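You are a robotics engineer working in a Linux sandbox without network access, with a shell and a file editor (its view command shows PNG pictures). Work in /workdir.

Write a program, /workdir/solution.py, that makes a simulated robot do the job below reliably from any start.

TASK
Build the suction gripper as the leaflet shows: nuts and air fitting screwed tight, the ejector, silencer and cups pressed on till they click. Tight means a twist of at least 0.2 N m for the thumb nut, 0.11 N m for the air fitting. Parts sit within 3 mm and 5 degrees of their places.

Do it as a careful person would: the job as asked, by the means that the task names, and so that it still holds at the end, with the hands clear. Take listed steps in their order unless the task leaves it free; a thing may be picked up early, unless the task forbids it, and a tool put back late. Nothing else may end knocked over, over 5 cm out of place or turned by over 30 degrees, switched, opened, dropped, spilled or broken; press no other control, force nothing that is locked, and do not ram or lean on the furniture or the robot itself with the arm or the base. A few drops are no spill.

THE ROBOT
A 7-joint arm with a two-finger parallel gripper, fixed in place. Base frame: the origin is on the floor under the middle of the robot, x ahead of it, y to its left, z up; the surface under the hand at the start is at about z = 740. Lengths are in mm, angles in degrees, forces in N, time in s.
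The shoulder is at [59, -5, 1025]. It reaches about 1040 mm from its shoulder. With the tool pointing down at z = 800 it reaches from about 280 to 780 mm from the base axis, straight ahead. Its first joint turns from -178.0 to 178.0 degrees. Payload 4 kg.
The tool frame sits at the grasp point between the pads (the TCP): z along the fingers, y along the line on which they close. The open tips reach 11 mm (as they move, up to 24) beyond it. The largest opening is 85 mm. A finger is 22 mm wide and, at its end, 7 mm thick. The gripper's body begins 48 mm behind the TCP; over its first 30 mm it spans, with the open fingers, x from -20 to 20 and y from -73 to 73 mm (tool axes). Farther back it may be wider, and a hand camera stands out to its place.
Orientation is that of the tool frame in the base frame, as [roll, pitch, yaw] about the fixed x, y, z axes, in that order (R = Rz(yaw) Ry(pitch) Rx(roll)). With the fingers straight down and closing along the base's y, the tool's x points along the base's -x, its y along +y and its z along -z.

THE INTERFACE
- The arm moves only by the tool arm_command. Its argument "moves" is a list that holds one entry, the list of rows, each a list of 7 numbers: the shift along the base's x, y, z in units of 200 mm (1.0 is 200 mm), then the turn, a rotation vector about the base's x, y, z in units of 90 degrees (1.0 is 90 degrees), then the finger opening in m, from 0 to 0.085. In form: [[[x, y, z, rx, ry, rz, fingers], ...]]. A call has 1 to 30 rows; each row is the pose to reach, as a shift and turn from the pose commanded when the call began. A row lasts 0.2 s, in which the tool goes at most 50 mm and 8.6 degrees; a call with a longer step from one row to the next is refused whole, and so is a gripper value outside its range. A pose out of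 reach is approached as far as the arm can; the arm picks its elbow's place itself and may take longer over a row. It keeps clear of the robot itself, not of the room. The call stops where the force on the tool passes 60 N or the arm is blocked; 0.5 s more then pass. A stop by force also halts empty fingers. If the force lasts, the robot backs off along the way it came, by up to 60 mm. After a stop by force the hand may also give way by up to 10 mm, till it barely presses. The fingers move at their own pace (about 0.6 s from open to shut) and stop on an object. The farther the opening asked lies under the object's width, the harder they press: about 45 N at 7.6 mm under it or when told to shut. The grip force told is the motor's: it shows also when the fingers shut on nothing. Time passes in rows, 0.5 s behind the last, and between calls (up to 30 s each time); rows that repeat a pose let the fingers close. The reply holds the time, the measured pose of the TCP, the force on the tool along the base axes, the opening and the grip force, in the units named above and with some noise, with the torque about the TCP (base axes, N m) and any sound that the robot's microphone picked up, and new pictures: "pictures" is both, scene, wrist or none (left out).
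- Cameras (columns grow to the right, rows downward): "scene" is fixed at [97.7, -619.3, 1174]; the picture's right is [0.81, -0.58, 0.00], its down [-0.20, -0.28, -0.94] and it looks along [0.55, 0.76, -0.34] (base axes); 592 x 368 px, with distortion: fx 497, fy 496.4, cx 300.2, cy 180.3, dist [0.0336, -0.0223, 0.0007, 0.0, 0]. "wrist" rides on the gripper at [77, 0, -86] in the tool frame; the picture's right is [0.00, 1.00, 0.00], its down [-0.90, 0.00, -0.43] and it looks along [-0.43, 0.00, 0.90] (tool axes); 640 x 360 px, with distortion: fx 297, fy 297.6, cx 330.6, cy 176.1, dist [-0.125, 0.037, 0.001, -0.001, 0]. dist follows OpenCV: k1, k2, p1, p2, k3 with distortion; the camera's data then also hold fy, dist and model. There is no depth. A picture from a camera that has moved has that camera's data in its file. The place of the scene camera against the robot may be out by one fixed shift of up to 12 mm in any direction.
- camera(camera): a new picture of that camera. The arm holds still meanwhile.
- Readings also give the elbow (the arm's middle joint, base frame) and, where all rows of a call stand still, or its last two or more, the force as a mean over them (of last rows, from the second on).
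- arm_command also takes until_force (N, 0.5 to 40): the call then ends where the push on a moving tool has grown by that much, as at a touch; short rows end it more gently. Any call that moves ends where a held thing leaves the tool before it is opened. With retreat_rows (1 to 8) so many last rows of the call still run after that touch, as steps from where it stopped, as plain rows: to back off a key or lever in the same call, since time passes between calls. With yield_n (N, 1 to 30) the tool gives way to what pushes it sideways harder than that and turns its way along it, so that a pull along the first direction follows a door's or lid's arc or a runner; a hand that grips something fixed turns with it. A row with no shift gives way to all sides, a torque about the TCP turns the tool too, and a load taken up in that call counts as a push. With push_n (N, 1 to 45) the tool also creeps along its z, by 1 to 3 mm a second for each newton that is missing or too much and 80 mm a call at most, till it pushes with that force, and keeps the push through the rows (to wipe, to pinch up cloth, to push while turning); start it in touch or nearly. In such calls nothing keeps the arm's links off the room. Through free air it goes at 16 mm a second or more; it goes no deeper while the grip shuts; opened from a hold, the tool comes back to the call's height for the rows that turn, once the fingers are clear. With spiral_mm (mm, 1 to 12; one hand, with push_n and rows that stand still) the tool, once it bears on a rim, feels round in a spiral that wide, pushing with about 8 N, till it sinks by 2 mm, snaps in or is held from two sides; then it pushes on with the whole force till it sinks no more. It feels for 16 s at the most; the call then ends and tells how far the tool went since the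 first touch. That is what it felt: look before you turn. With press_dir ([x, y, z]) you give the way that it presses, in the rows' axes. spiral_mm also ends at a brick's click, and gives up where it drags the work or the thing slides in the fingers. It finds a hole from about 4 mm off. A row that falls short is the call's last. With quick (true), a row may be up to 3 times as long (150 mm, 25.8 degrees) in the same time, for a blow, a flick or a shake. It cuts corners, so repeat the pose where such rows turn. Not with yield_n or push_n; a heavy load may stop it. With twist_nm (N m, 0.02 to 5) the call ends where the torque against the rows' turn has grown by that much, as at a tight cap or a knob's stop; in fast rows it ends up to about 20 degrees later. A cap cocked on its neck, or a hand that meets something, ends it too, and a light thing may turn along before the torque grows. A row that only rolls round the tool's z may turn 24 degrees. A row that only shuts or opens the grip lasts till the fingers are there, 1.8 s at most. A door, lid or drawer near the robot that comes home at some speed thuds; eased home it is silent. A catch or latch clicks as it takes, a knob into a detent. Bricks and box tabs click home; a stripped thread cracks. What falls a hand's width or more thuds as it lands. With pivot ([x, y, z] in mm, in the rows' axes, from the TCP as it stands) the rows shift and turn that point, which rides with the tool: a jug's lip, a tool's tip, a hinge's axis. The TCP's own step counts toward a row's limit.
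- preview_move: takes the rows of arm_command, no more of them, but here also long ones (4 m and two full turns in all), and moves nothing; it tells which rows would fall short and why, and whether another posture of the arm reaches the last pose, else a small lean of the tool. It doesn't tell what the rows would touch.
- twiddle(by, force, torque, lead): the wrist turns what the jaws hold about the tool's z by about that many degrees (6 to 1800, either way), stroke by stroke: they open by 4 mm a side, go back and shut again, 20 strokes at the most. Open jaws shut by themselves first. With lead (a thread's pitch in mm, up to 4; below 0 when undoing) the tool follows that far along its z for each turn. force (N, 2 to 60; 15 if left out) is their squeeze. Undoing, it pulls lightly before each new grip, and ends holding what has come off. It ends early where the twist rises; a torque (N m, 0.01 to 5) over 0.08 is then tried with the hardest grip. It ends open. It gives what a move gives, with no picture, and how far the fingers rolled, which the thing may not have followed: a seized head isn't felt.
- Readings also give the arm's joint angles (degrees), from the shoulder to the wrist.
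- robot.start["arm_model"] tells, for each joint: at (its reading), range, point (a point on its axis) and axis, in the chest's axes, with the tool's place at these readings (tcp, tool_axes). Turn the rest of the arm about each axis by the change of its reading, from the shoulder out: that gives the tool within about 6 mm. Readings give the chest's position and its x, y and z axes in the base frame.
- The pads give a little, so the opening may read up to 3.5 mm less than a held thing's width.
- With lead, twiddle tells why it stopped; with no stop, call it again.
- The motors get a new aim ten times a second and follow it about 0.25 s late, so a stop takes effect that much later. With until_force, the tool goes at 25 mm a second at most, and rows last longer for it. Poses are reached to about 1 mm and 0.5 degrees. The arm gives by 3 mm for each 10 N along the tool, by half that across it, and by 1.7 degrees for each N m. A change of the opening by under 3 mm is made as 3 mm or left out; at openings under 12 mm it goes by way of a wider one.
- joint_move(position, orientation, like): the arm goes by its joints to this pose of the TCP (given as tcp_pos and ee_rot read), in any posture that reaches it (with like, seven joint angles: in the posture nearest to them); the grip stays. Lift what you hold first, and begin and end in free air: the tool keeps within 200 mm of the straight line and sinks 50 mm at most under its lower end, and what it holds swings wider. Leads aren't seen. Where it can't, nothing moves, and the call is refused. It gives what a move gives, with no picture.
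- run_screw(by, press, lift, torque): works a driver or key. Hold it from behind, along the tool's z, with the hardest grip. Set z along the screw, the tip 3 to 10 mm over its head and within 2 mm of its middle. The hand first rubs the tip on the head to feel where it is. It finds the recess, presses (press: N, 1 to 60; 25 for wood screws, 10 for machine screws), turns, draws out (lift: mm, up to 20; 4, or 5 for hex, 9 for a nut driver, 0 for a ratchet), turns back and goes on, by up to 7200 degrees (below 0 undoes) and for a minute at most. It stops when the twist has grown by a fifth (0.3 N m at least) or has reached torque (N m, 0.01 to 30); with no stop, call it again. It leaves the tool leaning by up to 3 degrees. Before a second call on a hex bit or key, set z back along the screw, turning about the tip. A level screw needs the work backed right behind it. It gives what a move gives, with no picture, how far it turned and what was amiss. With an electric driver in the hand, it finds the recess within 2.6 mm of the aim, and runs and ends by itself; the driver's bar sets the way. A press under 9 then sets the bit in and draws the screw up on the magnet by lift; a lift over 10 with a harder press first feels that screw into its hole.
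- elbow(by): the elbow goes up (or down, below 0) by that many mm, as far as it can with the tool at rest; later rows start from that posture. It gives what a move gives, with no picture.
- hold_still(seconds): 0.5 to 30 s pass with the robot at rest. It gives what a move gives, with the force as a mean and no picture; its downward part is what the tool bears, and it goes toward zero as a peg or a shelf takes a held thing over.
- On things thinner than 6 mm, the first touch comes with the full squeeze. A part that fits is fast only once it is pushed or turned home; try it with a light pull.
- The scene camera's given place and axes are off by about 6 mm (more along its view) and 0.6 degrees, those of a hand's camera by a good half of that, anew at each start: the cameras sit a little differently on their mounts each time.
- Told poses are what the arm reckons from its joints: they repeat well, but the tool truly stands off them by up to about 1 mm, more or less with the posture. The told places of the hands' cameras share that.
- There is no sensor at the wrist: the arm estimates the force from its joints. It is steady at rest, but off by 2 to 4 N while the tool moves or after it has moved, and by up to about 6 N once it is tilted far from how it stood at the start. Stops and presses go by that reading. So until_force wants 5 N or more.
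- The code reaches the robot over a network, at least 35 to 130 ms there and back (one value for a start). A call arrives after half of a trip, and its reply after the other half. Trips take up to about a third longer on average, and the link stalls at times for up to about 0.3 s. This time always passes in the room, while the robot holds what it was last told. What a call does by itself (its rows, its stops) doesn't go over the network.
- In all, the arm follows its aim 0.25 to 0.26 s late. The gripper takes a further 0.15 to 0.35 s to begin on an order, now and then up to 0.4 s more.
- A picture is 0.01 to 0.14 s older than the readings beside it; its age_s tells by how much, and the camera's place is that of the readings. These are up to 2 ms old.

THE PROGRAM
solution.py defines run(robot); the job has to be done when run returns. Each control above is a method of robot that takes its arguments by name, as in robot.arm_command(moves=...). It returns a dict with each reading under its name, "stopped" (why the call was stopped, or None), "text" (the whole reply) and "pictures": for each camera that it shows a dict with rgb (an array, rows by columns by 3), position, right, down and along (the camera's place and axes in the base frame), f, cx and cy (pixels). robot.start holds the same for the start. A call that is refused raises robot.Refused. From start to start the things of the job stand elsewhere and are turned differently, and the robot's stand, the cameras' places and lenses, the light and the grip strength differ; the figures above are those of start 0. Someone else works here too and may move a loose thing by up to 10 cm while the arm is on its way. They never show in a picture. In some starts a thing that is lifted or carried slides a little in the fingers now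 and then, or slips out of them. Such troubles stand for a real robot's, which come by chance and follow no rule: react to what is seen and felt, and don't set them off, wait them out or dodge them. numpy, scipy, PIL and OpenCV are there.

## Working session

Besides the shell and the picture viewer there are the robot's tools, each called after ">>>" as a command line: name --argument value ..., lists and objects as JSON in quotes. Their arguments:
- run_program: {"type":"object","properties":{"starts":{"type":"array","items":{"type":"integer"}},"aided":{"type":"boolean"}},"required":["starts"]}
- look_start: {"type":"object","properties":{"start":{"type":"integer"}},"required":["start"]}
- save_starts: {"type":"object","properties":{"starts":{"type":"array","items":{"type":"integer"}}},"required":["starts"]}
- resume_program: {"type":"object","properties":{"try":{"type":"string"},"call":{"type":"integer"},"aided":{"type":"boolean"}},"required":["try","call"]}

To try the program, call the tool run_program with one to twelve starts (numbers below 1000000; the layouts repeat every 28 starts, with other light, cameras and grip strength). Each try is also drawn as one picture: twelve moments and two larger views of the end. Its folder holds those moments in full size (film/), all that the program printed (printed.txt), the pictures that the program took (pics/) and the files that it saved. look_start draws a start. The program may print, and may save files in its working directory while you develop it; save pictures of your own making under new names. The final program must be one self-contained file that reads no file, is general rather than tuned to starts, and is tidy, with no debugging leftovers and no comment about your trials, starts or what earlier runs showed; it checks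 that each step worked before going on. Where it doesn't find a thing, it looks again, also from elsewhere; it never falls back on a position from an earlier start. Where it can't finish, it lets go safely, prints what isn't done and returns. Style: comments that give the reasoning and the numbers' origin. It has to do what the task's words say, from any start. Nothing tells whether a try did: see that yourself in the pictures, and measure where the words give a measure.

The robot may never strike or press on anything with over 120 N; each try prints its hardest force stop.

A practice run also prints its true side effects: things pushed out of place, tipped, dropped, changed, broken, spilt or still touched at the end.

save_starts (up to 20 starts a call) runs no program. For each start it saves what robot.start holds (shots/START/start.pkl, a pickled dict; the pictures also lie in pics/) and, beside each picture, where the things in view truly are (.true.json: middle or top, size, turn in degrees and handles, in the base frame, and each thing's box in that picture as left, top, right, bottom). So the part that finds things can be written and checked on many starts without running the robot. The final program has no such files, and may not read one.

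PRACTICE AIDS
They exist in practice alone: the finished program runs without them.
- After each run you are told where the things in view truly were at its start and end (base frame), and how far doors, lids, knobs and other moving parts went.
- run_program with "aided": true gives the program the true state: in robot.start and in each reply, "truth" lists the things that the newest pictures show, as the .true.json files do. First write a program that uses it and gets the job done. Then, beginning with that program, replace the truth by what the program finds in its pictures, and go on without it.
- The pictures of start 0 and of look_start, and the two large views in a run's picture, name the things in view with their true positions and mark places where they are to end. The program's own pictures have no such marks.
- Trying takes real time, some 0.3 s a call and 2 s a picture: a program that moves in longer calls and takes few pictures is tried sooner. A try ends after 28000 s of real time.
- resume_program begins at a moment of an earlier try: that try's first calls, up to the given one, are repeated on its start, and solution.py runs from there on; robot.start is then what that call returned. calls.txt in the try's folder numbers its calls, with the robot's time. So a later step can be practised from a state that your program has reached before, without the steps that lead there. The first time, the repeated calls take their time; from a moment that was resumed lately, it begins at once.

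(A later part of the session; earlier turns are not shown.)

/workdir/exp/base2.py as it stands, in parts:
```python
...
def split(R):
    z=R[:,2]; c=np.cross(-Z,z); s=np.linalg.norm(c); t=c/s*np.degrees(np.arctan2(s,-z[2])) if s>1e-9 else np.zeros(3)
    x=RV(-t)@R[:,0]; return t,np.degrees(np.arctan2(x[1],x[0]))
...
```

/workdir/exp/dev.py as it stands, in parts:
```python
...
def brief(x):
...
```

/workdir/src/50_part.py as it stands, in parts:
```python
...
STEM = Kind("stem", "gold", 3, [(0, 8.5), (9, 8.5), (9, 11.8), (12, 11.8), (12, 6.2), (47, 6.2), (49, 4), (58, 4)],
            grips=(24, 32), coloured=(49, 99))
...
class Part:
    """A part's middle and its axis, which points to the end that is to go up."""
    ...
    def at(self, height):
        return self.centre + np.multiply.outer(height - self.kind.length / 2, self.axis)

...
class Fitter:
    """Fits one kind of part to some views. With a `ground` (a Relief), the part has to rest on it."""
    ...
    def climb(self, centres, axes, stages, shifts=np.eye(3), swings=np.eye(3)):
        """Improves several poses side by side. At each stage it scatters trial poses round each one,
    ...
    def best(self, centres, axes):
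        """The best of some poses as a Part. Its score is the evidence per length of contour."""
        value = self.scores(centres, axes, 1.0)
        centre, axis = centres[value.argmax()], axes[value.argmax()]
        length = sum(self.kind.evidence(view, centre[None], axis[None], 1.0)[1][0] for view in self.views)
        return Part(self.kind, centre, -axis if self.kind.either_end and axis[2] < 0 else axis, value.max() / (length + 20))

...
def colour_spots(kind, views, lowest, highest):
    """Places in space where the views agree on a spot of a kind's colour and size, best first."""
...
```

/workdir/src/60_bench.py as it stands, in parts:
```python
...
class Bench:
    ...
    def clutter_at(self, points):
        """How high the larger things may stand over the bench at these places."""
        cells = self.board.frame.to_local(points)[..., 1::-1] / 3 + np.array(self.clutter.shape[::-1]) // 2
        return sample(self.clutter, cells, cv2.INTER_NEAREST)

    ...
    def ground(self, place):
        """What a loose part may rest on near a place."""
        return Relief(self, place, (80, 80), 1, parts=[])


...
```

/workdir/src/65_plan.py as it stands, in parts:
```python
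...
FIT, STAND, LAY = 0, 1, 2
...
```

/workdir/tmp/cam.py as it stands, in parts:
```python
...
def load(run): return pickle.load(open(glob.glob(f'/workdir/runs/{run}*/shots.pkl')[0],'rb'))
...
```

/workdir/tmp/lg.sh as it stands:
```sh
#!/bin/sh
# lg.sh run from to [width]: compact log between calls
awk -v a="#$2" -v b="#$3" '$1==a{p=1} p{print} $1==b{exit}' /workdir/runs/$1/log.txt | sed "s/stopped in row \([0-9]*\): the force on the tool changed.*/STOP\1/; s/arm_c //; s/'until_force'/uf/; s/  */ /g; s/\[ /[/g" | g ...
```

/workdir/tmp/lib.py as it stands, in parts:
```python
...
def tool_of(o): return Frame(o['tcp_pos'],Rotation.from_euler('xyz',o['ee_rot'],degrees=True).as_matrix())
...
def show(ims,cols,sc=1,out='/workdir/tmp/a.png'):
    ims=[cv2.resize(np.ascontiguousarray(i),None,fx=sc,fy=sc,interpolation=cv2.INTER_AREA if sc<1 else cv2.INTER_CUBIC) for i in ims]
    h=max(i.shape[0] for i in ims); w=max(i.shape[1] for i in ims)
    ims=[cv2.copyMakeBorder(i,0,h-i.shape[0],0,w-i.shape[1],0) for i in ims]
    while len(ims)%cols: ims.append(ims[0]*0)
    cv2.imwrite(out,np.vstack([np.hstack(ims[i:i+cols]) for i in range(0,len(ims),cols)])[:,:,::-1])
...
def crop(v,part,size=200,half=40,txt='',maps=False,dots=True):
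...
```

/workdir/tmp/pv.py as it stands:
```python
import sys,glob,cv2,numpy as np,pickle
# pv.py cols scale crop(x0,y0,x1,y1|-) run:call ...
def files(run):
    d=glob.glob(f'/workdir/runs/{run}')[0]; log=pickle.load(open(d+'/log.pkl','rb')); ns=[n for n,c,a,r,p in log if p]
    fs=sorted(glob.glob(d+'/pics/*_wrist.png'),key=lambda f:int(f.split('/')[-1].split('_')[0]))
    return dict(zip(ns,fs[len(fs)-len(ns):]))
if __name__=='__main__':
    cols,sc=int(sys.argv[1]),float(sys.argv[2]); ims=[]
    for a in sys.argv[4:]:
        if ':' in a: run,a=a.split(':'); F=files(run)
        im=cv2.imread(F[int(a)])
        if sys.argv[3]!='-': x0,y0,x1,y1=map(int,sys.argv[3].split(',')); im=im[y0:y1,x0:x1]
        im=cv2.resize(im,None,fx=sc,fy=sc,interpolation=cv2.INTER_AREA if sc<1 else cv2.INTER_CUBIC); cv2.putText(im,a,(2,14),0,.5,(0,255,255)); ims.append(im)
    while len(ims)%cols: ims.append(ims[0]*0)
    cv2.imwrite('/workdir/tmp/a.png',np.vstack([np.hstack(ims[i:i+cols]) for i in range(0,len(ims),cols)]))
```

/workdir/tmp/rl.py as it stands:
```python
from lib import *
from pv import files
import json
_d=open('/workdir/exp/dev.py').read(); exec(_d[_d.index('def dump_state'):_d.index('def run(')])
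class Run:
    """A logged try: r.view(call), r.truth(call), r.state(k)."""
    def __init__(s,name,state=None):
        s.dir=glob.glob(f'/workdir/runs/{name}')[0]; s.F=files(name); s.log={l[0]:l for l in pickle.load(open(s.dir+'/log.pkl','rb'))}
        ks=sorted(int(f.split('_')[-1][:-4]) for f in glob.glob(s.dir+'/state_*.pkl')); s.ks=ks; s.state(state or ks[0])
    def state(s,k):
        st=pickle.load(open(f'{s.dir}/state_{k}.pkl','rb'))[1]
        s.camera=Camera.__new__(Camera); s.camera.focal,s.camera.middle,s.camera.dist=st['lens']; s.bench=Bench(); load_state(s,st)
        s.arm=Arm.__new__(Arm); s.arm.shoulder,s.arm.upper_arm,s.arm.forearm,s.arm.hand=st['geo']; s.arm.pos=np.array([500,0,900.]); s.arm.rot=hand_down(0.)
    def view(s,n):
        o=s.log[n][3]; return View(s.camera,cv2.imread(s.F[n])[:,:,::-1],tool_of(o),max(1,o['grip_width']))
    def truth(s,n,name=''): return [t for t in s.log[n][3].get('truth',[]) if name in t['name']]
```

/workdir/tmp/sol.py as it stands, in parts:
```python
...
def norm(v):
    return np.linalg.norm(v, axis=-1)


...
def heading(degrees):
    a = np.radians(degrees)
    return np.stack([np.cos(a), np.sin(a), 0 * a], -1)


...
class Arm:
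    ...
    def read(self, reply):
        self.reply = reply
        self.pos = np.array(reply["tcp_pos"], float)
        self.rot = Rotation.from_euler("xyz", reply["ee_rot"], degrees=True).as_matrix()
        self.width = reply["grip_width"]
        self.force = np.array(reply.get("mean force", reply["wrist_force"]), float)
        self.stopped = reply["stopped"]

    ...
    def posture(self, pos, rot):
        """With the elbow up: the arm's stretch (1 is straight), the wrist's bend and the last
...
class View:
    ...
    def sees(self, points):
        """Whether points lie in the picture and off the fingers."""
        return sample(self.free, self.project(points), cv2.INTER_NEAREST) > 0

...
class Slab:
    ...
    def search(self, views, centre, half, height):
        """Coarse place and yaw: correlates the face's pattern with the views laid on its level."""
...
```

>>> run_program --starts '[11,9,15,2,17]' --aided true

```text
start 11: the program ran to its end; ended at 479 s after 208 calls; force stops 0; side effects: sg nut0 is still touched; picture: runs/012_start11/film.png
truly, at the start (base frame, mm): gripper manifold middle [654.0, -20.0, 778.0], turned -90.0 degrees; bronze filter middle [701.0, 203.0, 757.0], turned 117.0 degrees; cup stem middle [529.0, 105.0, 779.0], turned -19.0 degrees; bronze filter middle [713.0, 299.0, 747.0], turned -18.0 degrees; cup stem middle [760.0, 253.0, 779.0], turned -77.0 degrees; bronze filter middle [607.0, 307.0, 747.0], turned -141.0 degrees; cup stem middle [452.0, 87.0, 779.0], turned 57.0 degrees; bronze filter middle [696.0, 256.0, 757.0], turned 165.0 degrees; cup stem middle [426.0, 165.0, 769.0], turned 110.0 degrees; clamp plate middle [465.0, -40.0, 770.0], turned 95.0 degrees; thumb nut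 middle [636.0, 223.0, 757.0], turned -2.0 degrees; thumb nut middle [503.0, 234.0, 757.0], turned 160.0 degrees; air fitting middle [660.0, -302.0, 761.0], turned 86.0 degrees; ejector cartridge middle [455.0, -273.0, 761.0], turned 133.0 degrees; silencer middle [586.0, -177.0, 761.0], turned -165.0 degrees; suction cup middle [485.0, -201.0, 765.0], turned -47.0 degrees
truly, at the end (base frame, mm): gripper manifold middle [663.0, -15.0, 783.0], turned -84.0 degrees; cup stem middle [666.0, 15.0, 814.0], turned -12.0 degrees; cup stem middle [622.0, -55.0, 811.0], turned 41.0 degrees; cup stem middle [673.0, -49.0, 809.0], turned 63.0 degrees; cup stem middle [615.0, 9.0, 816.0], turned 118.0 degrees; clamp plate middle [644.0, -20.0, 809.0], turned -84.0 degrees; thumb nut middle [635.0, 57.0, 823.0], turned -155.0 degrees; thumb nut middle [503.0, 234.0, 757.0], turned 160.0 degrees; air fitting middle [661.0, -301.0, 761.0], turned 6.0 degrees; ejector cartridge middle [456.0, -271.0, 761.0], turned 44.0 degrees; silencer middle [586.0, -175.0, 762.0], turned 105.0 degrees; suction cup middle [485.0, -201.0, 765.0], turned -47.0 degrees; suction cup middle [665.0, -194.0, 765.0], turned 44.0 degrees; suction cup middle [750.0, 44.0, 765.0], turned 80.0 degrees; suction cup middle [730.0, -272.0, 765.0], turned 99.0 degrees; suction gripper kit board middle [608.0, -20.0, 749.0], turned -90.0 degrees
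FAILED Refused('row 1 steps farther than a row can; nothing moved')
step 9 calls 208 sim 479.3 real 667

start 9: the program ran to its end; ended at 574 s after 228 calls; force stops 0; side effects: none; picture: runs/012_start9/film.png
truly, at the start (base frame, mm): gripper manifold middle [604.0, 130.0, 778.0], turned -90.0 degrees; bronze filter middle [652.0, 450.0, 747.0], turned -82.0 degrees; cup stem middle [716.0, 197.0, 779.0], turned -121.0 degrees; bronze filter middle [698.0, 426.0, 757.0], turned -21.0 degrees; cup stem middle [517.0, 494.0, 749.0], turned 36.0 degrees; bronze filter middle [645.0, 343.0, 757.0], turned 176.0 degrees; cup stem middle [599.0, 465.0, 766.0], turned 3.0 degrees; bronze filter middle [434.0, 392.0, 757.0], turned 72.0 degrees; cup stem middle [710.0, 299.0, 779.0], turned -66.0 degrees; clamp plate middle [399.0, 106.0, 767.0], turned -88.0 degrees; thumb nut middle [512.0, 122.0, 757.0], turned -75.0 degrees; thumb nut middle [516.0, 367.0, 757.0], turned -105.0 degrees; air fitting middle [413.0, -80.0, 761.0], turned -152.0 degrees; ejector cartridge middle [691.0, -144.0, 761.0], turned -34.0 degrees; silencer middle [470.0, -131.0, 762.0], turned -29.0 degrees; suction cup middle [641.0, -136.0, 765.0], turned 26.0 degrees
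truly, at the end (base frame, mm): gripper manifold middle [604.0, 130.0, 778.0], turned -90.0 degrees; cup stem middle [609.0, 163.0, 807.0], turned -121.0 degrees; cup stem middle [517.0, 494.0, 749.0], turned 36.0 degrees; cup stem middle [557.0, 162.0, 807.0], turned -11.0 degrees; cup stem middle [609.0, 98.0, 807.0], turned -66.0 degrees; clamp plate middle [398.0, 106.0, 767.0], turned -89.0 degrees; thumb nut middle [512.0, 122.0, 757.0], turned -75.0 degrees; thumb nut middle [516.0, 367.0, 757.0], turned -105.0 degrees; air fitting middle [413.0, -80.0, 761.0], turned -152.0 degrees; ejector cartridge middle [691.0, -144.0, 761.0], turned -34.0 degrees; silencer middle [470.0, -131.0, 762.0], turned -29.0 degrees; suction cup middle [641.0, -136.0, 765.0], turned 26.0 degrees; suction cup middle [736.0, -145.0, 755.0], turned 100.0 degrees; suction cup middle [507.0, -22.0, 765.0], turned -47.0 degrees; suction cup middle [521.0, -156.0, 765.0], turned 67.0 degrees; orange t-shirt middle [736.0, 615.0, 787.0], its own corners (two of the hem, then the upper outer ends) [[742.0, 520.0, 747.0], [716.0, 625.0, 746.0], [865.0, 533.0, 756.0], [674.0, 545.0, 745.0]], the middle of its top edge [770.0, 725.0, 748.0], 12% lying open
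FAILED Unfinished('no stem was found')
step 7 calls 228 sim 574.1 real 782 #134 the hand met something; #228 no stem was found

start 15: the program ran to its end; ended at 456 s after 198 calls; force stops 0; side effects: sg nut1 is still touched; picture: runs/012_start15/film.png
truly, at the start (base frame, mm): gripper manifold middle [719.0, 99.0, 778.0], turned 171.0 degrees; bronze filter middle [727.0, 234.0, 757.0], turned 176.0 degrees; cup stem middle [498.0, 303.0, 779.0], turned 70.0 degrees; bronze filter middle [795.0, 209.0, 757.0], turned -54.0 degrees; cup stem middle [538.0, 252.0, 779.0], turned 52.0 degrees; bronze filter middle [689.0, 223.0, 757.0], turned 116.0 degrees; cup stem middle [795.0, 419.0, 779.0], turned 31.0 degrees; bronze filter middle [451.0, 365.0, 748.0], turned 63.0 degrees; cup stem middle [506.0, 434.0, 779.0], turned 152.0 degrees; clamp plate middle [543.0, 130.0, 770.0], turned -90.0 degrees; thumb nut middle [710.0, 392.0, 757.0], turned 38.0 degrees; thumb nut middle [569.0, 413.0, 757.0], turned -124.0 degrees; air fitting middle [611.0, -17.0, 761.0], turned -59.0 degrees; ejector cartridge middle [472.0, -11.0, 754.0], turned -138.0 degrees; silencer middle [637.0, -91.0, 762.0], turned 176.0 degrees; suction cup middle [879.0, -163.0, 755.0], turned -176.0 degrees
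truly, at the end (base frame, mm): gripper manifold middle [719.0, 99.0, 778.0], turned 171.0 degrees; cup stem middle [749.0, 89.0, 807.0], turned 70.0 degrees; cup stem middle [686.0, 99.0, 807.0], turned 52.0 degrees; cup stem middle [695.0, 150.0, 807.0], turned 15.0 degrees; cup stem middle [758.0, 140.0, 807.0], turned 152.0 degrees; clamp plate middle [722.0, 120.0, 804.0], turned 171.0 degrees; thumb nut middle [710.0, 392.0, 757.0], turned 38.0 degrees; thumb nut middle [786.0, 108.0, 810.0], turned 139.0 degrees; air fitting middle [611.0, -17.0, 761.0], turned -59.0 degrees; ejector cartridge middle [472.0, -11.0, 754.0], turned -138.0 degrees; silencer middle [637.0, -92.0, 762.0], turned 177.0 degrees; suction cup middle [879.0, -163.0, 755.0], turned -176.0 degrees; suction cup middle [687.0, -139.0, 765.0], turned -17.0 degrees; suction cup middle [496.0, -78.0, 765.0], turned -102.0 degrees; suction cup middle [555.0, -48.0, 765.0], turned -29.0 degrees; suction gripper kit board middle [658.0, 130.0, 749.0], turned -90.0 degrees
FAILED Refused('row 1 steps farther than a row can; nothing moved')
step 9 calls 198 sim 455.8 real 576

start 2: the program ran to its end; ended at 125 s after 50 calls; force stops 0; side effects: none; picture: runs/012_start2/film.png
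truly, at the start (base frame, mm): gripper manifold middle [582.0, 1.0, 778.0], turned -99.0 degrees; bronze filter middle [727.0, 163.0, 750.0], turned 15.0 degrees; cup stem middle [423.0, 364.0, 749.0], turned 38.0 degrees; bronze filter middle [712.0, -34.0, 757.0], turned -149.0 degrees; cup stem middle [478.0, 172.0, 779.0], turned 1.0 degrees; bronze filter middle [704.0, 258.0, 757.0], turned -169.0 degrees; cup stem middle [390.0, 238.0, 779.0], turned 174.0 degrees; bronze filter middle [566.0, 158.0, 757.0], turned 109.0 degrees; cup stem middle [598.0, 271.0, 779.0], turned 99.0 degrees; clamp plate middle [438.0, -17.0, 770.0], turned -89.0 degrees; thumb nut middle [628.0, 190.0, 757.0], turned -160.0 degrees; thumb nut middle [486.0, 313.0, 747.0], turned -44.0 degrees; air fitting middle [564.0, -149.0, 761.0], turned 47.0 degrees; ejector cartridge middle [770.0, -305.0, 751.0], turned 179.0 degrees; silencer middle [465.0, -143.0, 761.0], turned -72.0 degrees; suction cup middle [711.0, -84.0, 765.0], turned 61.0 degrees
truly, at the end (base frame, mm): gripper manifold middle [582.0, 1.0, 778.0], turned -99.0 degrees; bronze filter middle [727.0, 163.0, 750.0], turned 15.0 degrees; cup stem middle [423.0, 364.0, 749.0], turned 38.0 degrees; cup stem middle [478.0, 172.0, 779.0], turned 1.0 degrees; bronze filter middle [704.0, 258.0, 757.0], turned -169.0 degrees; cup stem middle [390.0, 238.0, 779.0], turned 174.0 degrees; bronze filter middle [566.0, 158.0, 757.0], turned 109.0 degrees; cup stem middle [598.0, 271.0, 779.0], turned 99.0 degrees; clamp plate middle [438.0, -17.0, 770.0], turned -89.0 degrees; thumb nut middle [628.0, 190.0, 757.0], turned -160.0 degrees; thumb nut middle [486.0, 313.0, 747.0], turned -44.0 degrees; air fitting middle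 [565.0, -148.0, 761.0], turned 27.0 degrees; ejector cartridge middle [770.0, -305.0, 751.0], turned 179.0 degrees; silencer middle [466.0, -142.0, 762.0], turned 13.0 degrees; suction cup middle [711.0, -84.0, 765.0], turned 61.0 degrees; suction cup middle [380.0, -156.0, 755.0], turned 133.0 degrees
FAILED Refused('row 1 steps farther than a row can; nothing moved')
step 1 calls 50 sim 124.8 real 192 #41 the hand met something

start 17: the program ran to its end; ended at 487 s after 212 calls; force stops 0; side effects: sg nut0 is still touched; picture: runs/012_start17/film.png
truly, at the start (base frame, mm): gripper manifold middle [554.0, 180.0, 778.0], turned -90.0 degrees; bronze filter middle [327.0, 416.0, 747.0], turned -169.0 degrees; cup stem middle [672.0, 359.0, 779.0], turned -121.0 degrees; bronze filter middle [632.0, 300.0, 757.0], turned 172.0 degrees; cup stem middle [328.0, 332.0, 769.0], turned -6.0 degrees; bronze filter middle [687.0, 422.0, 748.0], turned 90.0 degrees; cup stem middle [477.0, 476.0, 779.0], turned 49.0 degrees; bronze filter middle [397.0, 488.0, 757.0], turned 129.0 degrees; cup stem middle [541.0, 305.0, 779.0], turned 147.0 degrees; clamp plate middle [375.0, 126.0, 770.0], turned 90.0 degrees; thumb nut middle [461.0, 146.0, 757.0], turned 169.0 degrees; thumb nut middle [394.0, 281.0, 757.0], turned -122.0 degrees; air fitting middle [353.0, -36.0, 761.0], turned -14.0 degrees; ejector cartridge middle [698.0, 212.0, 751.0], turned -151.0 degrees; silencer middle [711.0, -40.0, 751.0], turned 74.0 degrees; suction cup middle [452.0, 205.0, 765.0], turned -9.0 degrees
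truly, at the end (base frame, mm): gripper manifold middle [557.0, 187.0, 778.0], turned -107.0 degrees; cup stem middle [503.0, 169.0, 807.0], turned -135.0 degrees; cup stem middle [521.0, 230.0, 807.0], turned -25.0 degrees; cup stem middle [553.0, 154.0, 807.0], turned 31.0 degrees; cup stem middle [571.0, 216.0, 807.0], turned 129.0 degrees; clamp plate middle [537.0, 192.0, 804.0], turned 73.0 degrees; thumb nut middle [534.0, 100.0, 805.0], turned -36.0 degrees; thumb nut middle [559.0, 267.0, 812.0], turned -118.0 degrees; air fitting middle [353.0, -36.0, 761.0], turned -14.0 degrees; ejector cartridge middle [698.0, 212.0, 751.0], turned -151.0 degrees; silencer middle [711.0, -40.0, 751.0], turned 74.0 degrees; suction cup middle [452.0, 205.0, 765.0], turned -9.0 degrees; suction cup middle [669.0, -23.0, 765.0], turned 5.0 degrees; suction cup middle [534.0, -98.0, 765.0], turned 1.0 degrees; suction cup middle [454.0, -92.0, 765.0], turned -46.0 degrees; suction gripper kit board middle [508.0, 180.0, 749.0], turned -90.0 degrees
FAILED Refused('row 1 steps farther than a row can; nothing moved')
step 10 calls 212 sim 487.0 real 667
```

```bash
cd /workdir; for r in 11 15 17; do tail -32 runs/012_start$r/log.txt | grep -E "^ *#|enter" | tail -$([ $r = 17 ] && echo 7 || echo 6) | cut -c1-200| sed "s/stopped in row \([0-9]*\): the force on the tool changed.*/STOP\1/"; echo; done; grep -A22 "STEP 10" runs/012_start17/log.txt >/dev/null; awk '/STEP 10/,/STEP 11/' runs/012_start17/log.txt | awk '/> enter/,0' | cut -c1-230| sed "s/stopped in row \([0-9]*\): the force on the tool changed.*/STOP\1/"; tail -22 runs/012_start2/log.txt | cut -c1-200
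```

```text
> enter [633.   58.4 836.3] 6 -5
 #205 t472.7 arm_c 2  [633.1  58.1 839.5] F [-0.8  0.   0.1] w27.2 g38.2    
 #206 t474.9 arm_c 10 {'until_force': 6} [633.1  58.6 835. ] F [ 0.4 -2.4  0.6] w27.2 g37.4    STOP8
< enter 1.29
#207 t479.3 arm_c 8 {'push_n': 5} [632.3  59.6 833.8] F [ 0.6 -1.5 -9.6] w27.2 g37.8   {'out of reach, approached as far as the arm can': 'row 7 (row 7: joint 7 at its end (1 is at the shoulder); shor

 #194 t447.7 arm_c 2  [780.7 106.  840.6] F [ 1.6  0.4 -0.8] w27.3 g32.9    
 #195 t448.8 arm_c 2  [781.3 105.9 840. ] F [ 0.7  0.2 -2.1] w27.3 g32.7   {'out of reach, approached as far as the arm can': 'row 1 (row 1: joint 4 at its end (1 is at the shoulder); short by 17.0 mm
 #196 t450.9 arm_c 18 {'until_force': 6} [784.  106.7 837.1] F [ 0.1  0.8 -0.8] w27.3 g32.6   {'out of reach, approached as far as the arm can': 'row 5 (row 5: joint 4 at its end (1 is at the shoulder
< enter -0.93
#197 t455.8 arm_c 8 {'push_n': 5} [784.5 108.3 831.2] F [0.4 2.3 3.1] w27.3 g32.5    

> enter [533.7  99.9 836.9] 6 -5
 #209 t479.5 arm_c 2  [534.2  99.5 841. ] F [ 0.1 -0.8 -0.7] w28.1 g43.9    
 #210 t482.1 arm_c 10 {'until_force': 6} [534.1  99.5 831.1] F [-0.1 -0.1 -1.3] w28.1 g43.5    
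< enter 5.84
#211 t487.0 arm_c 8 {'push_n': 5} [534.   99.6 826.4] F [ 0.  -0.6  5.5] w28.1 g43.4    

> enter [532.7 257.8 836.7] 6 -5
 #181 t414.9 arm_c 2  [532.2 258.  840.5] F [-0.9  0.7 -0.8] w28.1 g44.0    
 #182 t416.7 arm_c 10 {'until_force': 6} [532.6 258.4 835.1] F [ 1.4 -0.1  0.8] w28.1 g43.9    STOP6
< enter 1.65
#183 t421.5 arm_c 8 {'push_n': 5} [533.3 257.8 834.5] F [-0.9  1.3  4.1] w28.1 g43.7    
#184 t422.6 arm_c 3 {'push_n': 5} [532.9 254.6 827.9] F [  0.9  -5.9 -12.8] w26.8 g43.6   {'out of reach, approached as far as the arm can': 'row 1 (row 1: joint 7 at its end (1 is at the shoulder); short by 0.0 mm and 12.0 degree
#185 t424.2 arm_c 5  [533.3 256.9 831.9] F [  1.7  -4.  -13.5] w27.3 g44.0    
#186 t425.2 arm_c 2  [532.2 257.  831.2] F [ 0.   2.  -8.1] w27.3 g43.4    
#187 t442.4 twidd  {'by': 1800, 'torque': 0.3, 'lead': 1.25} [531.8 259.9 835.1] F [ 0.5 -0.4 -1.3] w0.0 g35.4 Tz-0.03 yaw-16.8  {'fingers rolled': 0.0, 'strokes': 0} the grip shut on nothing
#188 t444.6 arm_c 8  [531.7 260.2 835.3] F [ 0.7  0.6 -1.1] w0.0 g35.3    
#189 t445.4 arm_c 1  [531.7 260.1 835.1] F [ 0.4  0.8 -0.9] w0.0 g35.3    
#190 t446.8 arm_c 4 {'twist_nm': 4} [531.7 260.2 835.2] F [ 0.4  0.8 -1. ] w0.0 g35.4 Tz-0.15 yaw28.6 PIC  
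#191 t448.1 arm_c 4 {'twist_nm': 4} [531.7 260.1 835.1] F [ 0.3  0.9 -1. ] w0.0 g34.8 Tz-0.17 yaw27.6   
#192 t449.5 arm_c 4 {'twist_nm': 4} [531.7 260.1 835.1] F [1. 0. 0.] w0.0 g35.3 Tz-0.17 yaw26.6   
#193 t450.9 arm_c 4 {'twist_nm': 4} [531.7 260.1 835. ] F [0.  0.7 0.3] w0.0 g34.7 Tz-0.17 yaw25.6   
#194 t452.3 arm_c 4 {'twist_nm': 4} [531.7 260.  835. ] F [-0.5  1.3  0.2] w0.0 g36.0 Tz-0.14 yaw24.6   
#195 t453.7 arm_c 4 {'twist_nm': 4} [531.6 260.  835. ] F [1.1 0.4 0.8] w0.0 g34.7 Tz-0.15 yaw23.6   
#196 t455.1 arm_c 4 {'twist_nm': 4} [531.6 260.  835. ] F [ 0.8 -0.4  0.2] w0.0 g34.7 Tz-0.19 yaw22.7 PIC  
> let_go (-78,-21.50) 10
 #197 t456.2 arm_c 1  [531.6 260.  835. ] F [ 0.8 -0.4  0.2] w40.0 g0.1    
 #198 t457.2 arm_c 2  [531.6 260.  835. ] F [ 0.8 -0.4  0.2] w40.0 g0.1    
 #199 t458.8 arm_c 5  [531.5 260.2 880.3] F [ 0.4 -0.2 -0.5] w40.0 g0.1  PIC  
=== STEP 11 screw thumb nut (78,-21.50) 19 10 1.25 0.30
    return self.follow([(aim.origin + shift * k / count, turn(twist * k / count) @ aim.axes)
           ~~~~~~~~~~~^^^^^^^^^^^^^^^^^^^^^^^^^^^^^^^^^^^^^^^^^^^^^^^^^^^^^^^^^^^^^^^^^^^^^^
                        for k in range(1, count + 1)], **options)
                        ^^^^^^^^^^^^^^^^^^^^^^^^^^^^^^^^^^^^^^^^^
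  File "solution.py", line 197, in follow
    self.call("arm_command", moves=[np.array(rows).tolist()],
    ~~~~~~~~~^^^^^^^^^^^^^^^^^^^^^^^^^^^^^^^^^^^^^^^^^^^^^^^^
              pictures="wrist" if picture and not poses else "none", **options)
              ^^^^^^^^^^^^^^^^^^^^^^^^^^^^^^^^^^^^^^^^^^^^^^^^^^^^^^^^^^^^^^^^^
  File "solution.py", line 1539, in call
    plain(self, control, **a); r = self.reply
    ~~~~~^^^^^^^^^^^^^^^^^^^^
  File "solution.py", line 163, in call
    self.read(getattr(self.robot, control)(**arguments))
              ~~~~~~~~~~~~~~~~~~~~~~~~~~~~^^^^^^^^^^^^^
           ~~~~~~~~~~~~^^
Refused: row 1 steps farther than a row can; nothing moved
```

```bash
cd /workdir; tmp/lg.sh 012_start2 39 50 230; tmp/lg.sh 012_start9 132 136 200; python3 - <<'E'
import json,glob,numpy as np
for s in range(20):
    for c in ('scene','wrist'):
        T=[t for t in json.load(open(f'shots/{s}/pics/000_{c}.true.json'))['things'] if 'manif' in t['name']]
        if T: print(s,T[0]['centre'][:2],T[0]['yaw'],T[0]['size'][:2],round(np.hypot(T[0]['centre'][0]-59,T[0]['centre'][1]+5)),end=' | '); break
E
```

```text
 #39 t112.3 14 [728.3 252. 830.1] F [-1.1 1.1 -1.6] w29.2 g0.2 {'out of reach, approached as far as the arm can': 'row 1 (row 1: joint 1 at its end (1 is at the shoulder); short by 3.0 mm and 5.0 degrees)'} 
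 #40 t113.1 14 {uf: 9} [727.7 250.6 829. ] F [-1.2 1.4 2. ] w29.2 g0.0 {'out of reach, approached as far as the arm can': 'row 1 (row 1: joint 1 at its end (1 is at the shoulder); short by 3.0 mm and 5.0 degrees)'} 
 #41 t114.1 29 {uf: 8} [727.5 249. 827.8] F [-0.4 1.8 1. ] w29.2 g0.1 {'out of reach, approached as far as the arm can': 'row 2 (row 2: joint 1 at its end (1 is at the shoulder); short by 3.0 mm and 4.0 degrees)'} 
 !! take Mishap('the hand met something')
 > recover
 #42 t115.3 1 [727.6 249. 827.9] F [-0.4 1.8 1. ] w37.2 g0.1 
 #43 t116.3 3 [728.2 247.2 842.9] F [-1.4 -0.3 0. ] w37.2 g0.3 {'out of reach, approached as far as the arm can': 'row 2 (row 2: joint 1 at its end (1 is at the shoulder); short by 15.0 mm and 0.0 degrees)'} 
 < recover [727.5 249. 760.8]
 #44 t118.1 5 [700.9 166.8 836.1] F [-0.9 1.4 -0.3] w84.8 g0.1 PIC 
 #45 t119.4 6 [751.5 231.4 829.7] F [-1.9 2.4 -1.8] w84.8 g0.0 PIC {'out of reach, approached as far as the arm can': 'row 3 (row 3: joint 1 at its end (1 is at the shoulder); short by 12.0 mm and 0.0 degrees)'} 
 #46 t120.4 6 [743.6 235.8 833.3] F [-1.4 2. -0.6] w84.8 g0.1 PIC {'out of reach, approached as far as the arm can': 'row 1 (row 1: joint 1 at its end (1 is at the shoulder); short by 23.0 mm and 1.0 degrees)'} 
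 found 1s <filter [704. 257.8 757.6] ax[0 0 100] s0.38> | gone filter
 < plan_grasp <G0 [704. 257.8 780.8] lean0 yaw-45 w16/29 c1.4 d0.0>
 #47 t123.0 10 [742.5 236.6 832.8] F [-0.6 2.1 0.8] w29.2 g0.1 {'out of reach, approached as far as the arm can': 'row 1 (row 1: joint 1 at its end (1 is at the shoulder); short by 5.0 mm and 6.0 degrees)'} 
 #48 t123.8 17 {uf: 9} [742.1 235. 831.7] F [-1.3 2.3 0.2] w29.2 g0.1 {'out of reach, approached as far as the arm can': 'row 1 (row 1: joint 1 at its end (1 is at the shoulder); short by 3.0 mm and 3.0 degrees)'} 
 #49 t124.8 30 {uf: 8} [741.2 233.8 830.1] F [-1.5 1.6 0.2] w29.2 g0.0 {'out of reach, approached as far as the arm can': 'row 2 (row 2: joint 1 at its end (1 is at the shoulder); short by 3.0 mm and 1.0 degrees)'} 
Traceback (most recent call last):
 File "solution.py", line 1581, in run
 b.do(step, *a) if hasattr(b, 'do') else step(*a)
 ~~~~^^^^^^^^^^
 File "solution.py", line 1472, in do
 return step(*details)
 File "solution.py", line 1396, in fit_filter
 self.fetch(FILTER)
 ~~~~~~~~~~^^^^^^^^
 File "solution.py", line 1554, in g
 r = f(*a, **k)
 File "solution.py", line 1241, in fetch
 self.take(part, grasp)
 ~~~~~~~~~^^^^^^^^^^^^^
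 File "solution.py", line 1554, in g
 r = f(*a, **k)
 File "solution.py", line 1272, in take
 self.approach(grasp.pos, grasp.rot, ways_in(grasp.rot))
 ~~~~~~~~~~~~~^^^^^^^^^^^^^^^^^^^^^^^^^^^^^^^^^^^^^^^^^^
 File "solution.py", line 1289, in approach
 arm.line(pos, rot, step=2, rest=2, until_force=8)
 ~~~~~~~~^^^^^^^^^^^^^^^^^^^^^^^^^^^^^^^^^^^^^^^^^
 File "solution.py", line 220, in line
 return self.follow([(aim.origin + shift * k / count, turn(twist * k / count) @ aim.axes)
 ~~~~~~~~~~~^^^^^^^^^^^^^^^^^^^^^^^^^^^^^^^^^^^^^^^^^^^^^^^^^^^^^^^^^^^^^^^^^^^^^^
 File "solution.py", line 197, in follow
 self.call("arm_command", moves=[np.array(rows).tolist()],
 ~~~~~~~~~^^^^^^^^^^^^^^^^^^^^^^^^^^^^^^^^^^^^^^^^^^^^^^^^
 File "solution.py", line 1539, in call
 plain(self, control, **a); r = self.reply
 ~~~~~^^^^^^^^^^^^^^^^^^^^
 File "solution.py", line 163, in call
 self.read(getattr(self.robot, control)(**arguments))
 ~~~~~~~~~~~~~~~~~~~~~~~~~~~~^^^^^^^^^^^^^
Refused: row 1 steps farther than a row can; nothing moved

 #132 t313.1 6 [514.5 480.8 840.3] F [1.3 0.8 1.2] w85.1 g0.0 PIC 
 found 1s <stem [600.7 464.6 766.3] ax[3 66 75] s0.36> | gone stem
 < plan_grasp <G1 [599.4 463.8 772.4] lean14 yaw77 w12/25 c12.9 d0.0>
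 #133 t316.4 6 [596.1 464.7 792.3] F [-0.2 0.2 1.6] w25.0 g0.1 
 #134 t318.2 5 {uf: 9} [599.2 465.7 784.9] F [1. 1.7 1.7] w25.0 g0.0 STOP5
 !! take Mishap('the hand met something')
 > recover
 #135 t319.4 1 [599.2 465.7 784.9] F [1.2 1.6 1.8] w32.6 g0.0 
 #136 t320.6 3 [593.7 467.4 814.3] F [1.2 1. 1.7] w32.6 g0.0 
0 [654.0, 30.0] -90.0 [190.0, 126.0] 596 | 1 [654.0, 30.0] -90.0 [190.0, 126.0] 596 | 2 [582.0, 1.0] -99.0 [190.0, 126.0] 523 | 3 [604.0, -20.0] -90.0 [190.0, 126.0] 545 | 4 [654.0, 180.0] -90.0 [190.0, 126.0] 623 | 5 [654.0, 80.0] -90.0 [190.0, 126.0] 601 | 6 [604.0, 80.0] -90.0 [190.0, 126.0] 552 | 7 [654.0, -20.0] -90.0 [190.0, 126.0] 595 | 8 [600.0, 153.0] 1.0 [190.0, 126.0] 564 | 9 [604.0, 130.0] -90.0 [190.0, 126.0] 561 | 10 [604.0, 80.0] -90.0 [190.0, 126.0] 552 | 11 [654.0, -20.0] -90.0 [190.0, 126.0] 595 | 12 [554.0, 130.0] -90.0 [190.0, 126.0] 513 | 13 [626.0, 85.0] 100.0 [190.0, 126.0] 574 | 14 [604.0, 180.0] -90.0 [190.0, 126.0] 576 | 15 [719.0, 99.0] 171.0 [190.0, 126.0] 668 | 16 [743.0, 20.0] -91.0 [190.0, 126.0] 684 | 17 [554.0, 180.0] -90.0 [190.0, 126.0] 528 | 18 [654.0, 30.0] -90.0 [190.0, 126.0] 596 | 19 [554.0, 130.0] -90.0 [190.0, 126.0] 513 | 
```

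```bash
cd /workdir/tmp; cat > w2.py <<'E'
from rl import *
r=Run('012_start9'); spot=np.array([517,494,749.]); V=[r.view(n) for n in r.F if n<25]; V=[v for v in V if v.sees(spot)]
V=sorted(V,key=lambda v:norm(v.eye.origin-spot))[:4]
print([ (s.round(0)) for s in colour_spots(STEM,V,742,840) if norm(s-spot)<50])
ims=[]
for sgn in (1,-1):
    f=Fitter(STEM,V,r.bench.ground(spot)); ax=heading(np.arange(0,360,30.)); p=f.best(*f.climb(np.array([spot]*12),ax,f.COARSE+f.FINE))
print(brief(p),r.bench.clutter_at(p.centre),r.bench.clutter_at(p.at(54)))
for v in V: ims+=[crop(v,p,180,50,dots=False),crop(v,p,180,50,maps=True,dots=False)]
show(ims,8)
E
python3 w2.py
```

```text
[array([518., 518., 748.]), array([518., 519., 746.]), array([519., 519., 746.]), array([517., 518., 751.])]
<stem [519.74 493.88 749.39] ax[ -9  98 -20] s0.15> 0.0 0.0
```

View /workdir/tmp/a.png

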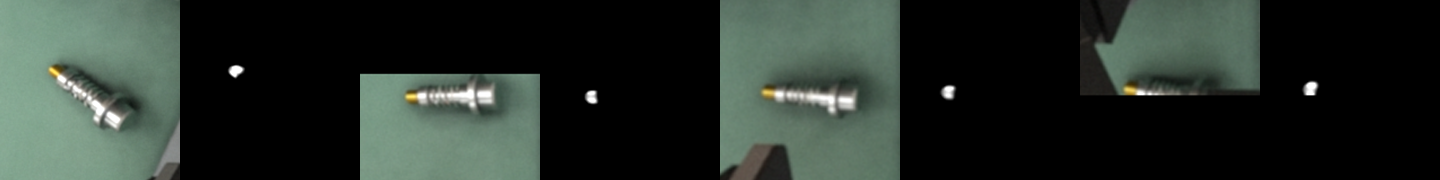

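```bash
cd /workdir/tmp; cat > j1.py <<'E'
from rl import *
r=Run('012_start2')
for n in list(range(1,40,1)):
    o=r.log[n][3]; t=tool_of(o)
    if n<8 or n>15 or n%3==0: print(n,np.round(o['joint angles']).astype(int),np.round(o['tcp_pos']).astype(int),np.round(r.arm.posture(t.origin,t.axes),2),int(o['elbow'][2]))
for run in ('010_start0','010_start14','012_start9','012_start11','012_start15','012_start17'):
    r=Run(run); J=np.array([l[3]['joint angles'] for l in r.log.values()]); print(run,np.percentile(J[:,2],[0,10,50,90,100]).round(),[n for n,l in r.log.items() if any('out of reach' in k for k in l[3])])
m=pickle.load(open('/workdir/shots/0/start.pkl','rb'))['arm_model']; print(m['range'],m['axis'])
E
python3 j1.py
```

```text
1 [130 -24 116  85  24  75   1] [ 531  -38 1077] [ 0.75 71.9  20.78] 1411
2 [132 -23 121  84  21  74 -12] [ 537  -38 1081] [ 0.76 71.94  5.54] 1415
3 [167 -28 124  77  29  79 -42] [ 537  182 1080] [  0.79  74.52 -24.08] 1400
4 [ 155  -42  141   85   28   63 -120] [584   0 888] [  0.75  58.93 -99.66] 1338
5 [146 -52 117  85  48  73 -35] [584   0 888] [ 0.75 58.92 -0.27] 1288
6 [142 -64  97  86  63  85  55] [584   1 888] [ 0.75 58.56 99.71] 1217
7 [141 -68 101  94  68  78  50] [562   4 821] [ 0.7  46.97 99.72] 1189
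9 [140 -61  96  89  61  85  54] [562   4 903] [ 0.73 58.81 99.86] 1232
12 [134 -27 103 122  38  52 -52] [398  77 919] [  0.51  42.44 -14.77] 1401
15 [142 -37 110 113  56  51 -59] [518  79 916] [  0.58  33.2  -15.02] 1366
16 [113 -43 103 111  56  52 -32] [ 521 -111  917] [ 0.59 34.79 23.82] 1335
17 [100 -55 102  93  56  62  -5] [ 524 -296  916] [ 0.7  45.37 47.99] 1273
18 [110 -61 105  84  63  52  -8] [ 650 -294  906] [ 0.76 37.05 53.34] 1231
19 [124 -50 112 101  70  43 -39] [ 647 -109  906] [ 0.65 23.08 29.93] 1300
20 [150 -45 118 103  74  45 -66] [644  81 906] [  0.64  21.25 -19.78] 1328
21 [175 -52 117  90  79  61 -80] [641 266 906] [  0.72  32.78 -49.39] 1286
22 [136 -63 112  83  66  66 -34] [ 655 -101  833] [ 0.76 43.7   8.36] 1219
23 [156 -70 112  47  66  76 -23] [796 -40 874] [ 0.92 62.47  0.09] 1177
24 [151 -62 113  83  67  66 -49] [662  36 833] [ 0.76 43.49 -8.98] 1225
25 [ 158  -68  130   55   47   74 -123] [713 -34 800] [   0.9    66.6  -101.88] 1188
26 [ 158  -69  130   55   48   73 -123] [712 -35 787] [   0.89   65.02 -101.74] 1183
27 [ 158  -69  131   55   48   73 -123] [712 -35 781] [   0.89   64.45 -101.74] 1180
28 [ 158  -69  131   55   48   73 -123] [712 -35 781] [   0.89   64.46 -101.74] 1180
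29 [ 158  -68  130   55   48   74 -123] [713 -35 794] [   0.9    65.83 -101.75] 1185
30 [ 154  -54  129   87   45   62 -140] [593  31 825] [   0.74   51.24 -108.11] 1279
31 [ 154  -54  129   87   45   62 -140] [592  32 823] [   0.74   50.88 -108.18] 1278
32 [ 154  -54  130   87   46   61 -141] [593  32 815] [   0.74   49.82 -108.14] 1274
33 [ 154  -54  130   87   46   61 -141] [593  32 815] [   0.74   49.84 -108.14] 1274
34 [ 154  -54  130   87   46   61 -141] [593  32 815] [   0.74   49.83 -108.14] 1274
35 [ 153  -51  127   85   43   66 -139] [592  32 860] [   0.75   55.88 -108.26] 1294
36 [164 -69 108  73  69  71 -31] [680 174 832] [ 0.82 48.93  7.64] 1184
37 [176 -79  96  55  84  80 -30] [737 248 826] [ 0.9  54.85  1.45] 1110
38 [175 -78  95  57  84  80 -31] [729 252 831] [ 0.89 54.21  0.68] 1115
39 [175 -78  96  57  84  80 -34] [728 252 830] [ 0.89 54.39 -1.58] 1115
010_start0 [-51. -11.   8.  26.  48.] []
010_start14 [-63. -23.   4.  30.  57.] []
012_start9 [-67. -38. -16.   6.  12.] []
012_start11 [-54. -32.  -5.  18.  91.] [207]
012_start15 [-52.  -5.  16.  31.  36.] [191, 192, 193, 195, 196]
012_start17 [-57. -46. -16.  74. 105.] [184]
[[-175.0, 175.0], [-126.0, 126.0], [-175.0, 175.0], [2.0, 145.0], [-175.0, 175.0], [-117.0, 117.0], [-175.0, 175.0]] [[0.0, 0.0, 1.0], [0.1871, 0.9823, 0.0], [-0.4259, 0.0811, -0.9011], [-0.5237, 0.79, 0.3187], [-0.7984, -0.5857, 0.1397], [-0.5917, 0.8062, -0.0017], [-0.0002, 0.0019, 1.0]]
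```

```bash
cd /workdir; grep -h "found" runs/01[02]*/log.txt | grep -o "<stem [^>]*>" | grep -v "0   0 100" | sort | uniq | cut -c1-70 | head -20; cd tmp; cat > w3.py <<'E'
from rl import *
import re
ims=[]
for run in ('010_start14','012_start9'):
    r=Run(run); L=open(r.dir+'/log.txt').read().split('\n'); k=0
    for i,l in enumerate(L):
        m=re.search(r'<stem \[(.*?)\] ax\[(.*?)\] s(\S+)>',l)
        if 'found' in l and m and '0   0 100' not in m[2] and 'PIC' in L[i-1] and len(l)<200 and k<2:
            n=int(L[i-1].split()[0][1:]); p=Part(STEM,np.array(m[1].split(),float),np.array(m[2].split(),float)); k+=1
            v=r.view(n-1); ims+=[crop(v,p,300,38,txt=f'{n} {m[3]}')]
            v=r.view(n); ims+=[crop(v,p,300,38,dots=False)]
show(ims,4)
E
python3 w3.py
```

```text
<stem [ 553.9 -253.2  759.1] ax[ 85 -50 -15] s0.34>
<stem [424.5 364.8 750.1] ax[  0  98 -18] s0.22>
<stem [473.6 332.3 778.8] ax[-28  -1 -96] s0.36>
<stem [477.8 554.8 749.5] ax[-11  98 -18] s0.25>
<stem [480.  554.4 749.6] ax[-17  97 -19] s0.26>
<stem [481.3 440.2 762.1] ax[-77  57 -28] s0.30>
<stem [483.2 417.9 760.5] ax[-41  88 -22] s0.34>
<stem [504.4 414.9 759.6] ax[ -7  98 -19] s0.35>
<stem [529.3 549.  749.7] ax[  8  98 -20] s0.27>
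<stem [533.8 549.1 749.1] ax[-10  98 -17] s0.25>
<stem [591.  369.5 759.4] ax[ -9  98 -20] s0.35>
<stem [598.8 461.5 769.2] ax[ 0 84 54] s0.36>
<stem [598.8 464.9 765.4] ax[-2 73 68] s0.37>
<stem [600.7 464.6 766.3] ax[ 3 66 75] s0.36>
<stem [634.4 463.3 749.6] ax[ 71  67 -21] s0.32>
<stem [635.3 462.5 750.1] ax[ 70  68 -19] s0.31>
<stem [644.7 230.8 779.1] ax[-13 -17 -98] s0.20>
<stem [678.7 206.4 759.2] ax[ 90 -39 -18] s0.36>
<stem [703.1 344.4 767.8] ax[-41  20 -89] s0.21>
```

View /workdir/tmp/a.png

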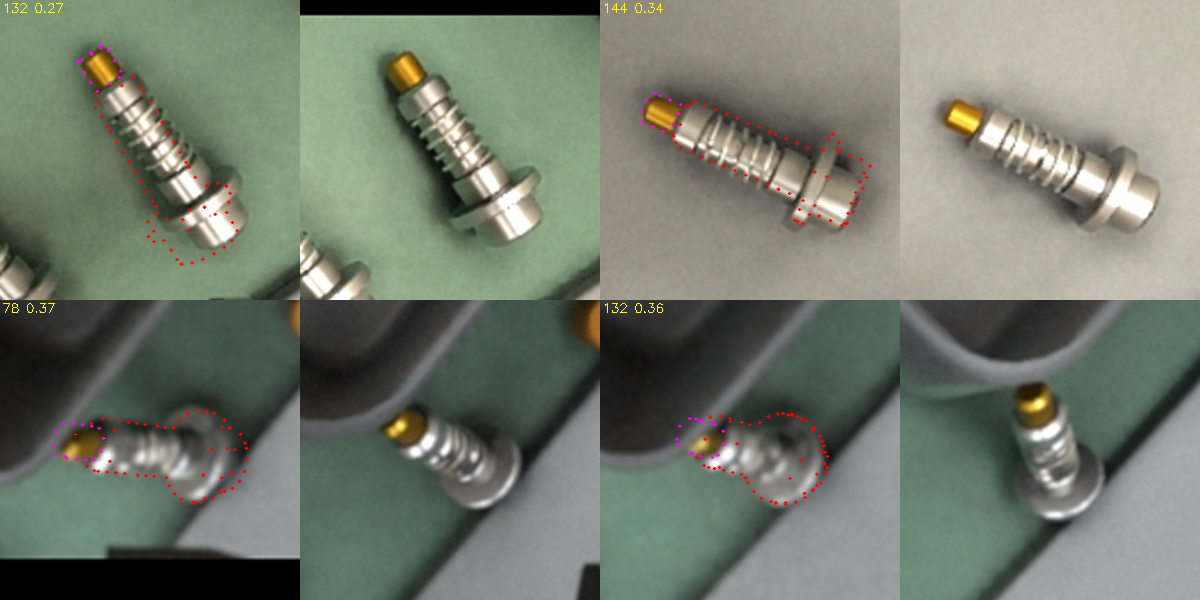

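```bash
cd /workdir; cat > tmp/ev.sh <<'E'
#!/bin/sh
# ev.sh run [grep pattern]: story of the takes
grep -E "=== |> take|< plan_put_down|< put_down|!!|< enter|> survey" /workdir/runs/$1/log.txt | sed 's/  */ /g; s/\[ /[/g; s/> take //; s/< plan_put_down/   ->/; s/< put_down/   =/; s/ (.*)$//; s/\.[0-9]\([] ]\)/\1/g' | cut -c1-140 | awk '/===/{printf "\n%s %s:",$3,$4; next} /<G0/&&/^ *</{printf " FIT"; next} /< enter/{printf " in%s",$3; next} /^ *->/{printf " -> %s %s",$6,$9; next} /^ *=/{printf " %s",$0; next} {printf "\n   %s",$0}'; echo
E
chmod +x tmp/ev.sh; tmp/ev.sh 012_start9; tmp/ev.sh 010_start14 | sed -n 6,22p; grep -h "< see_hold" runs/012_start11/log.txt | sed 's/  */ /g; s/\[ /[/g; s/<[a-z ]* \[/[/g' | cut -c1-170
```

```text
0 take_stock:
   > survey
1 fit_filter: FIT in4.71
2 fit_filter: FIT in4.62
3 fit_filter:
    <filter [697 426 756] ax[0 0 100] s0.38> <G1 [696 423 778. ] lean30 yaw-105 w16/29 c13 d0.0> -> lean30 c2     = [591 366 756] FIT in4.73
4 fit_filter:
    <filter [651 449. 746] ax[0 0 100] s0.47> <G1 [651 445 768. ] lean30 yaw-90 w16/29 c15 d0.0> -> lean30 c2     = [447 384. 756] FIT in4.34
5 fit_stem: FIT in9.19
6 fit_stem: FIT in9.30
7 fit_stem:
    <stem [600 464 766] ax[3 66 75] s0.36> <G1 [599 463 772] lean14 yaw77 w12/25 c12 d0.0>
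    !! take Mishap('the hand met something')
    > survey
    <stem [634 463 749] ax[71 67 -21] s0.32> <G2 [630 459 767] lean28 yaw43 w12/25 c28 d0.0> -> lean40 c3     = [591 366 764]
    <stem [591. 369 759] ax[-9 98 -20] s0.35> <G1 [585. 372. 780] lean44 yaw93 w12/25 c23 d0.0> -> lean60 c3     = [592. 366 783] FIT in9.32
8 fit_stem:
    > survey
    > survey
    > survey
    !! choose Unfinished('no stem was found')
3 fit_filter: FIT
4 fit_filter:
    <filter [689 404 757] ax[0 0 100] s0.49> <G1 [688 401 778] lean30 yaw-105 w16/29 c13 d0.0> -> lean30 c1     = [484. 416 757] FIT
5 fit_stem: FIT
6 fit_stem: FIT
7 fit_stem:
    <stem [480. 554 749] ax[-17 97 -19] s0.26> <G2 [480 551 767] lean9 yaw100 w12/25 c24 d0.0> -> ] w12/26     = [483 416 762]
    <stem [483 417 760] ax[-41 88 -22] s0.34> <G1 [477 430 778] lean33 yaw115 w12/25 c15 d0.0> -> lean70 c2     = [466 415 779] FIT
8 fit_stem:
    <stem [533 549 749] ax[-10 98 -17] s0.25> <G2 [534 542. 768] lean20 yaw96 w12/25 c24 d0.0> -> lean30 c0     = [502 416 762]
    <stem [504 414 759] ax[-7 98 -19] s0.35> <G1 [498 415 781] lean44 yaw91 w12/25 c22 d0.0> -> ] w12/26     = [501 416. 782]
    <stem [481 440 762] ax[-77 57 -28] s0.30> <G1 [471 447 776] lean46 yaw144 w12/25 c14 d0.0> -> lean60 c1     = [484 415 779] FIT
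9 fit_plate:
10 screw: FIT
11 screw:
    <thumb nut [652 450 757] ax[0 0 100] s0.43> <G1 [652 447 778] lean30 yaw-105 w27/40 c13 d0.0> -> ] w27/41     = [520 416. 756] FIT
12 screw:
 < see_hold ([0.3 0. 23.1] ax[0 0 -100] s0.36>,[-0.3 0. 23.1] ax[0 0 -100] s0.35>,[-2. -0. 25.7] ax[7 0 -100] s0.40>)
 < see_hold ([-0.4 0. 23.6] ax[0 0 -100] s0.40>,[-0.2 -0. 23.6] ax[0 0 -100] s0.39>,[-1.5 0. 25.4] ax[9 0 -100] s0.41>)
 < see_hold ([-0.2 0. 23.4] ax[0 0 -100] s0.34>,[-0.6 0. 23.4] ax[0 0 -100] s0.38>,[-1. -0. 24.] ax[11 0 -99] s0.43>)
 < see_hold ([-0.3 0. 23.1] ax[0 0 -100] s0.34>,[-0.7 0. 23.1] ax[0 0 -100] s0.31>,[-2. -0. 24.] ax[-51 0 -86] s0.32>)
 < see_hold ([-0.1 0. 19.2] ax[0 0 -100] s0.52>,[-1.4 0. 19.2] ax[0 0 -100] s0.42>,[0. 0. 21.5] ax[-7 0 -100] s0.38>)
 < see_hold ([-0.1 0. 19.2] ax[0 0 -100] s0.52>,[2.1 0. 19.2] ax[0 0 -100] s0.37>,[1.1 0. 21.5] ax[-6 0 -100] s0.39>)
 < see_hold ([0. 0. 19.3] ax[0 0 -100] s0.59>,[1.7 -0. 19.3] ax[0 0 -100] s0.45>,[-1.1 0. 23.1] ax[-6 0 -100] s0.48>)
 < see_hold ([-0.4 0. 19.1] ax[0 0 -100] s0.46>,[-0.4 -0. 19.1] ax[0 0 -100] s0.52>,[0.3 0. 21.5] ax[-8 0 -100] s0.48>)
 < see_hold ([0.1 0. 22.3] ax[0 0 -100] s0.39>,[-0.2 0. 22.3] ax[0 0 -100] s0.14>,[-2.4 -0. 25.1] ax[46 0 -89] s0.21>)
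```

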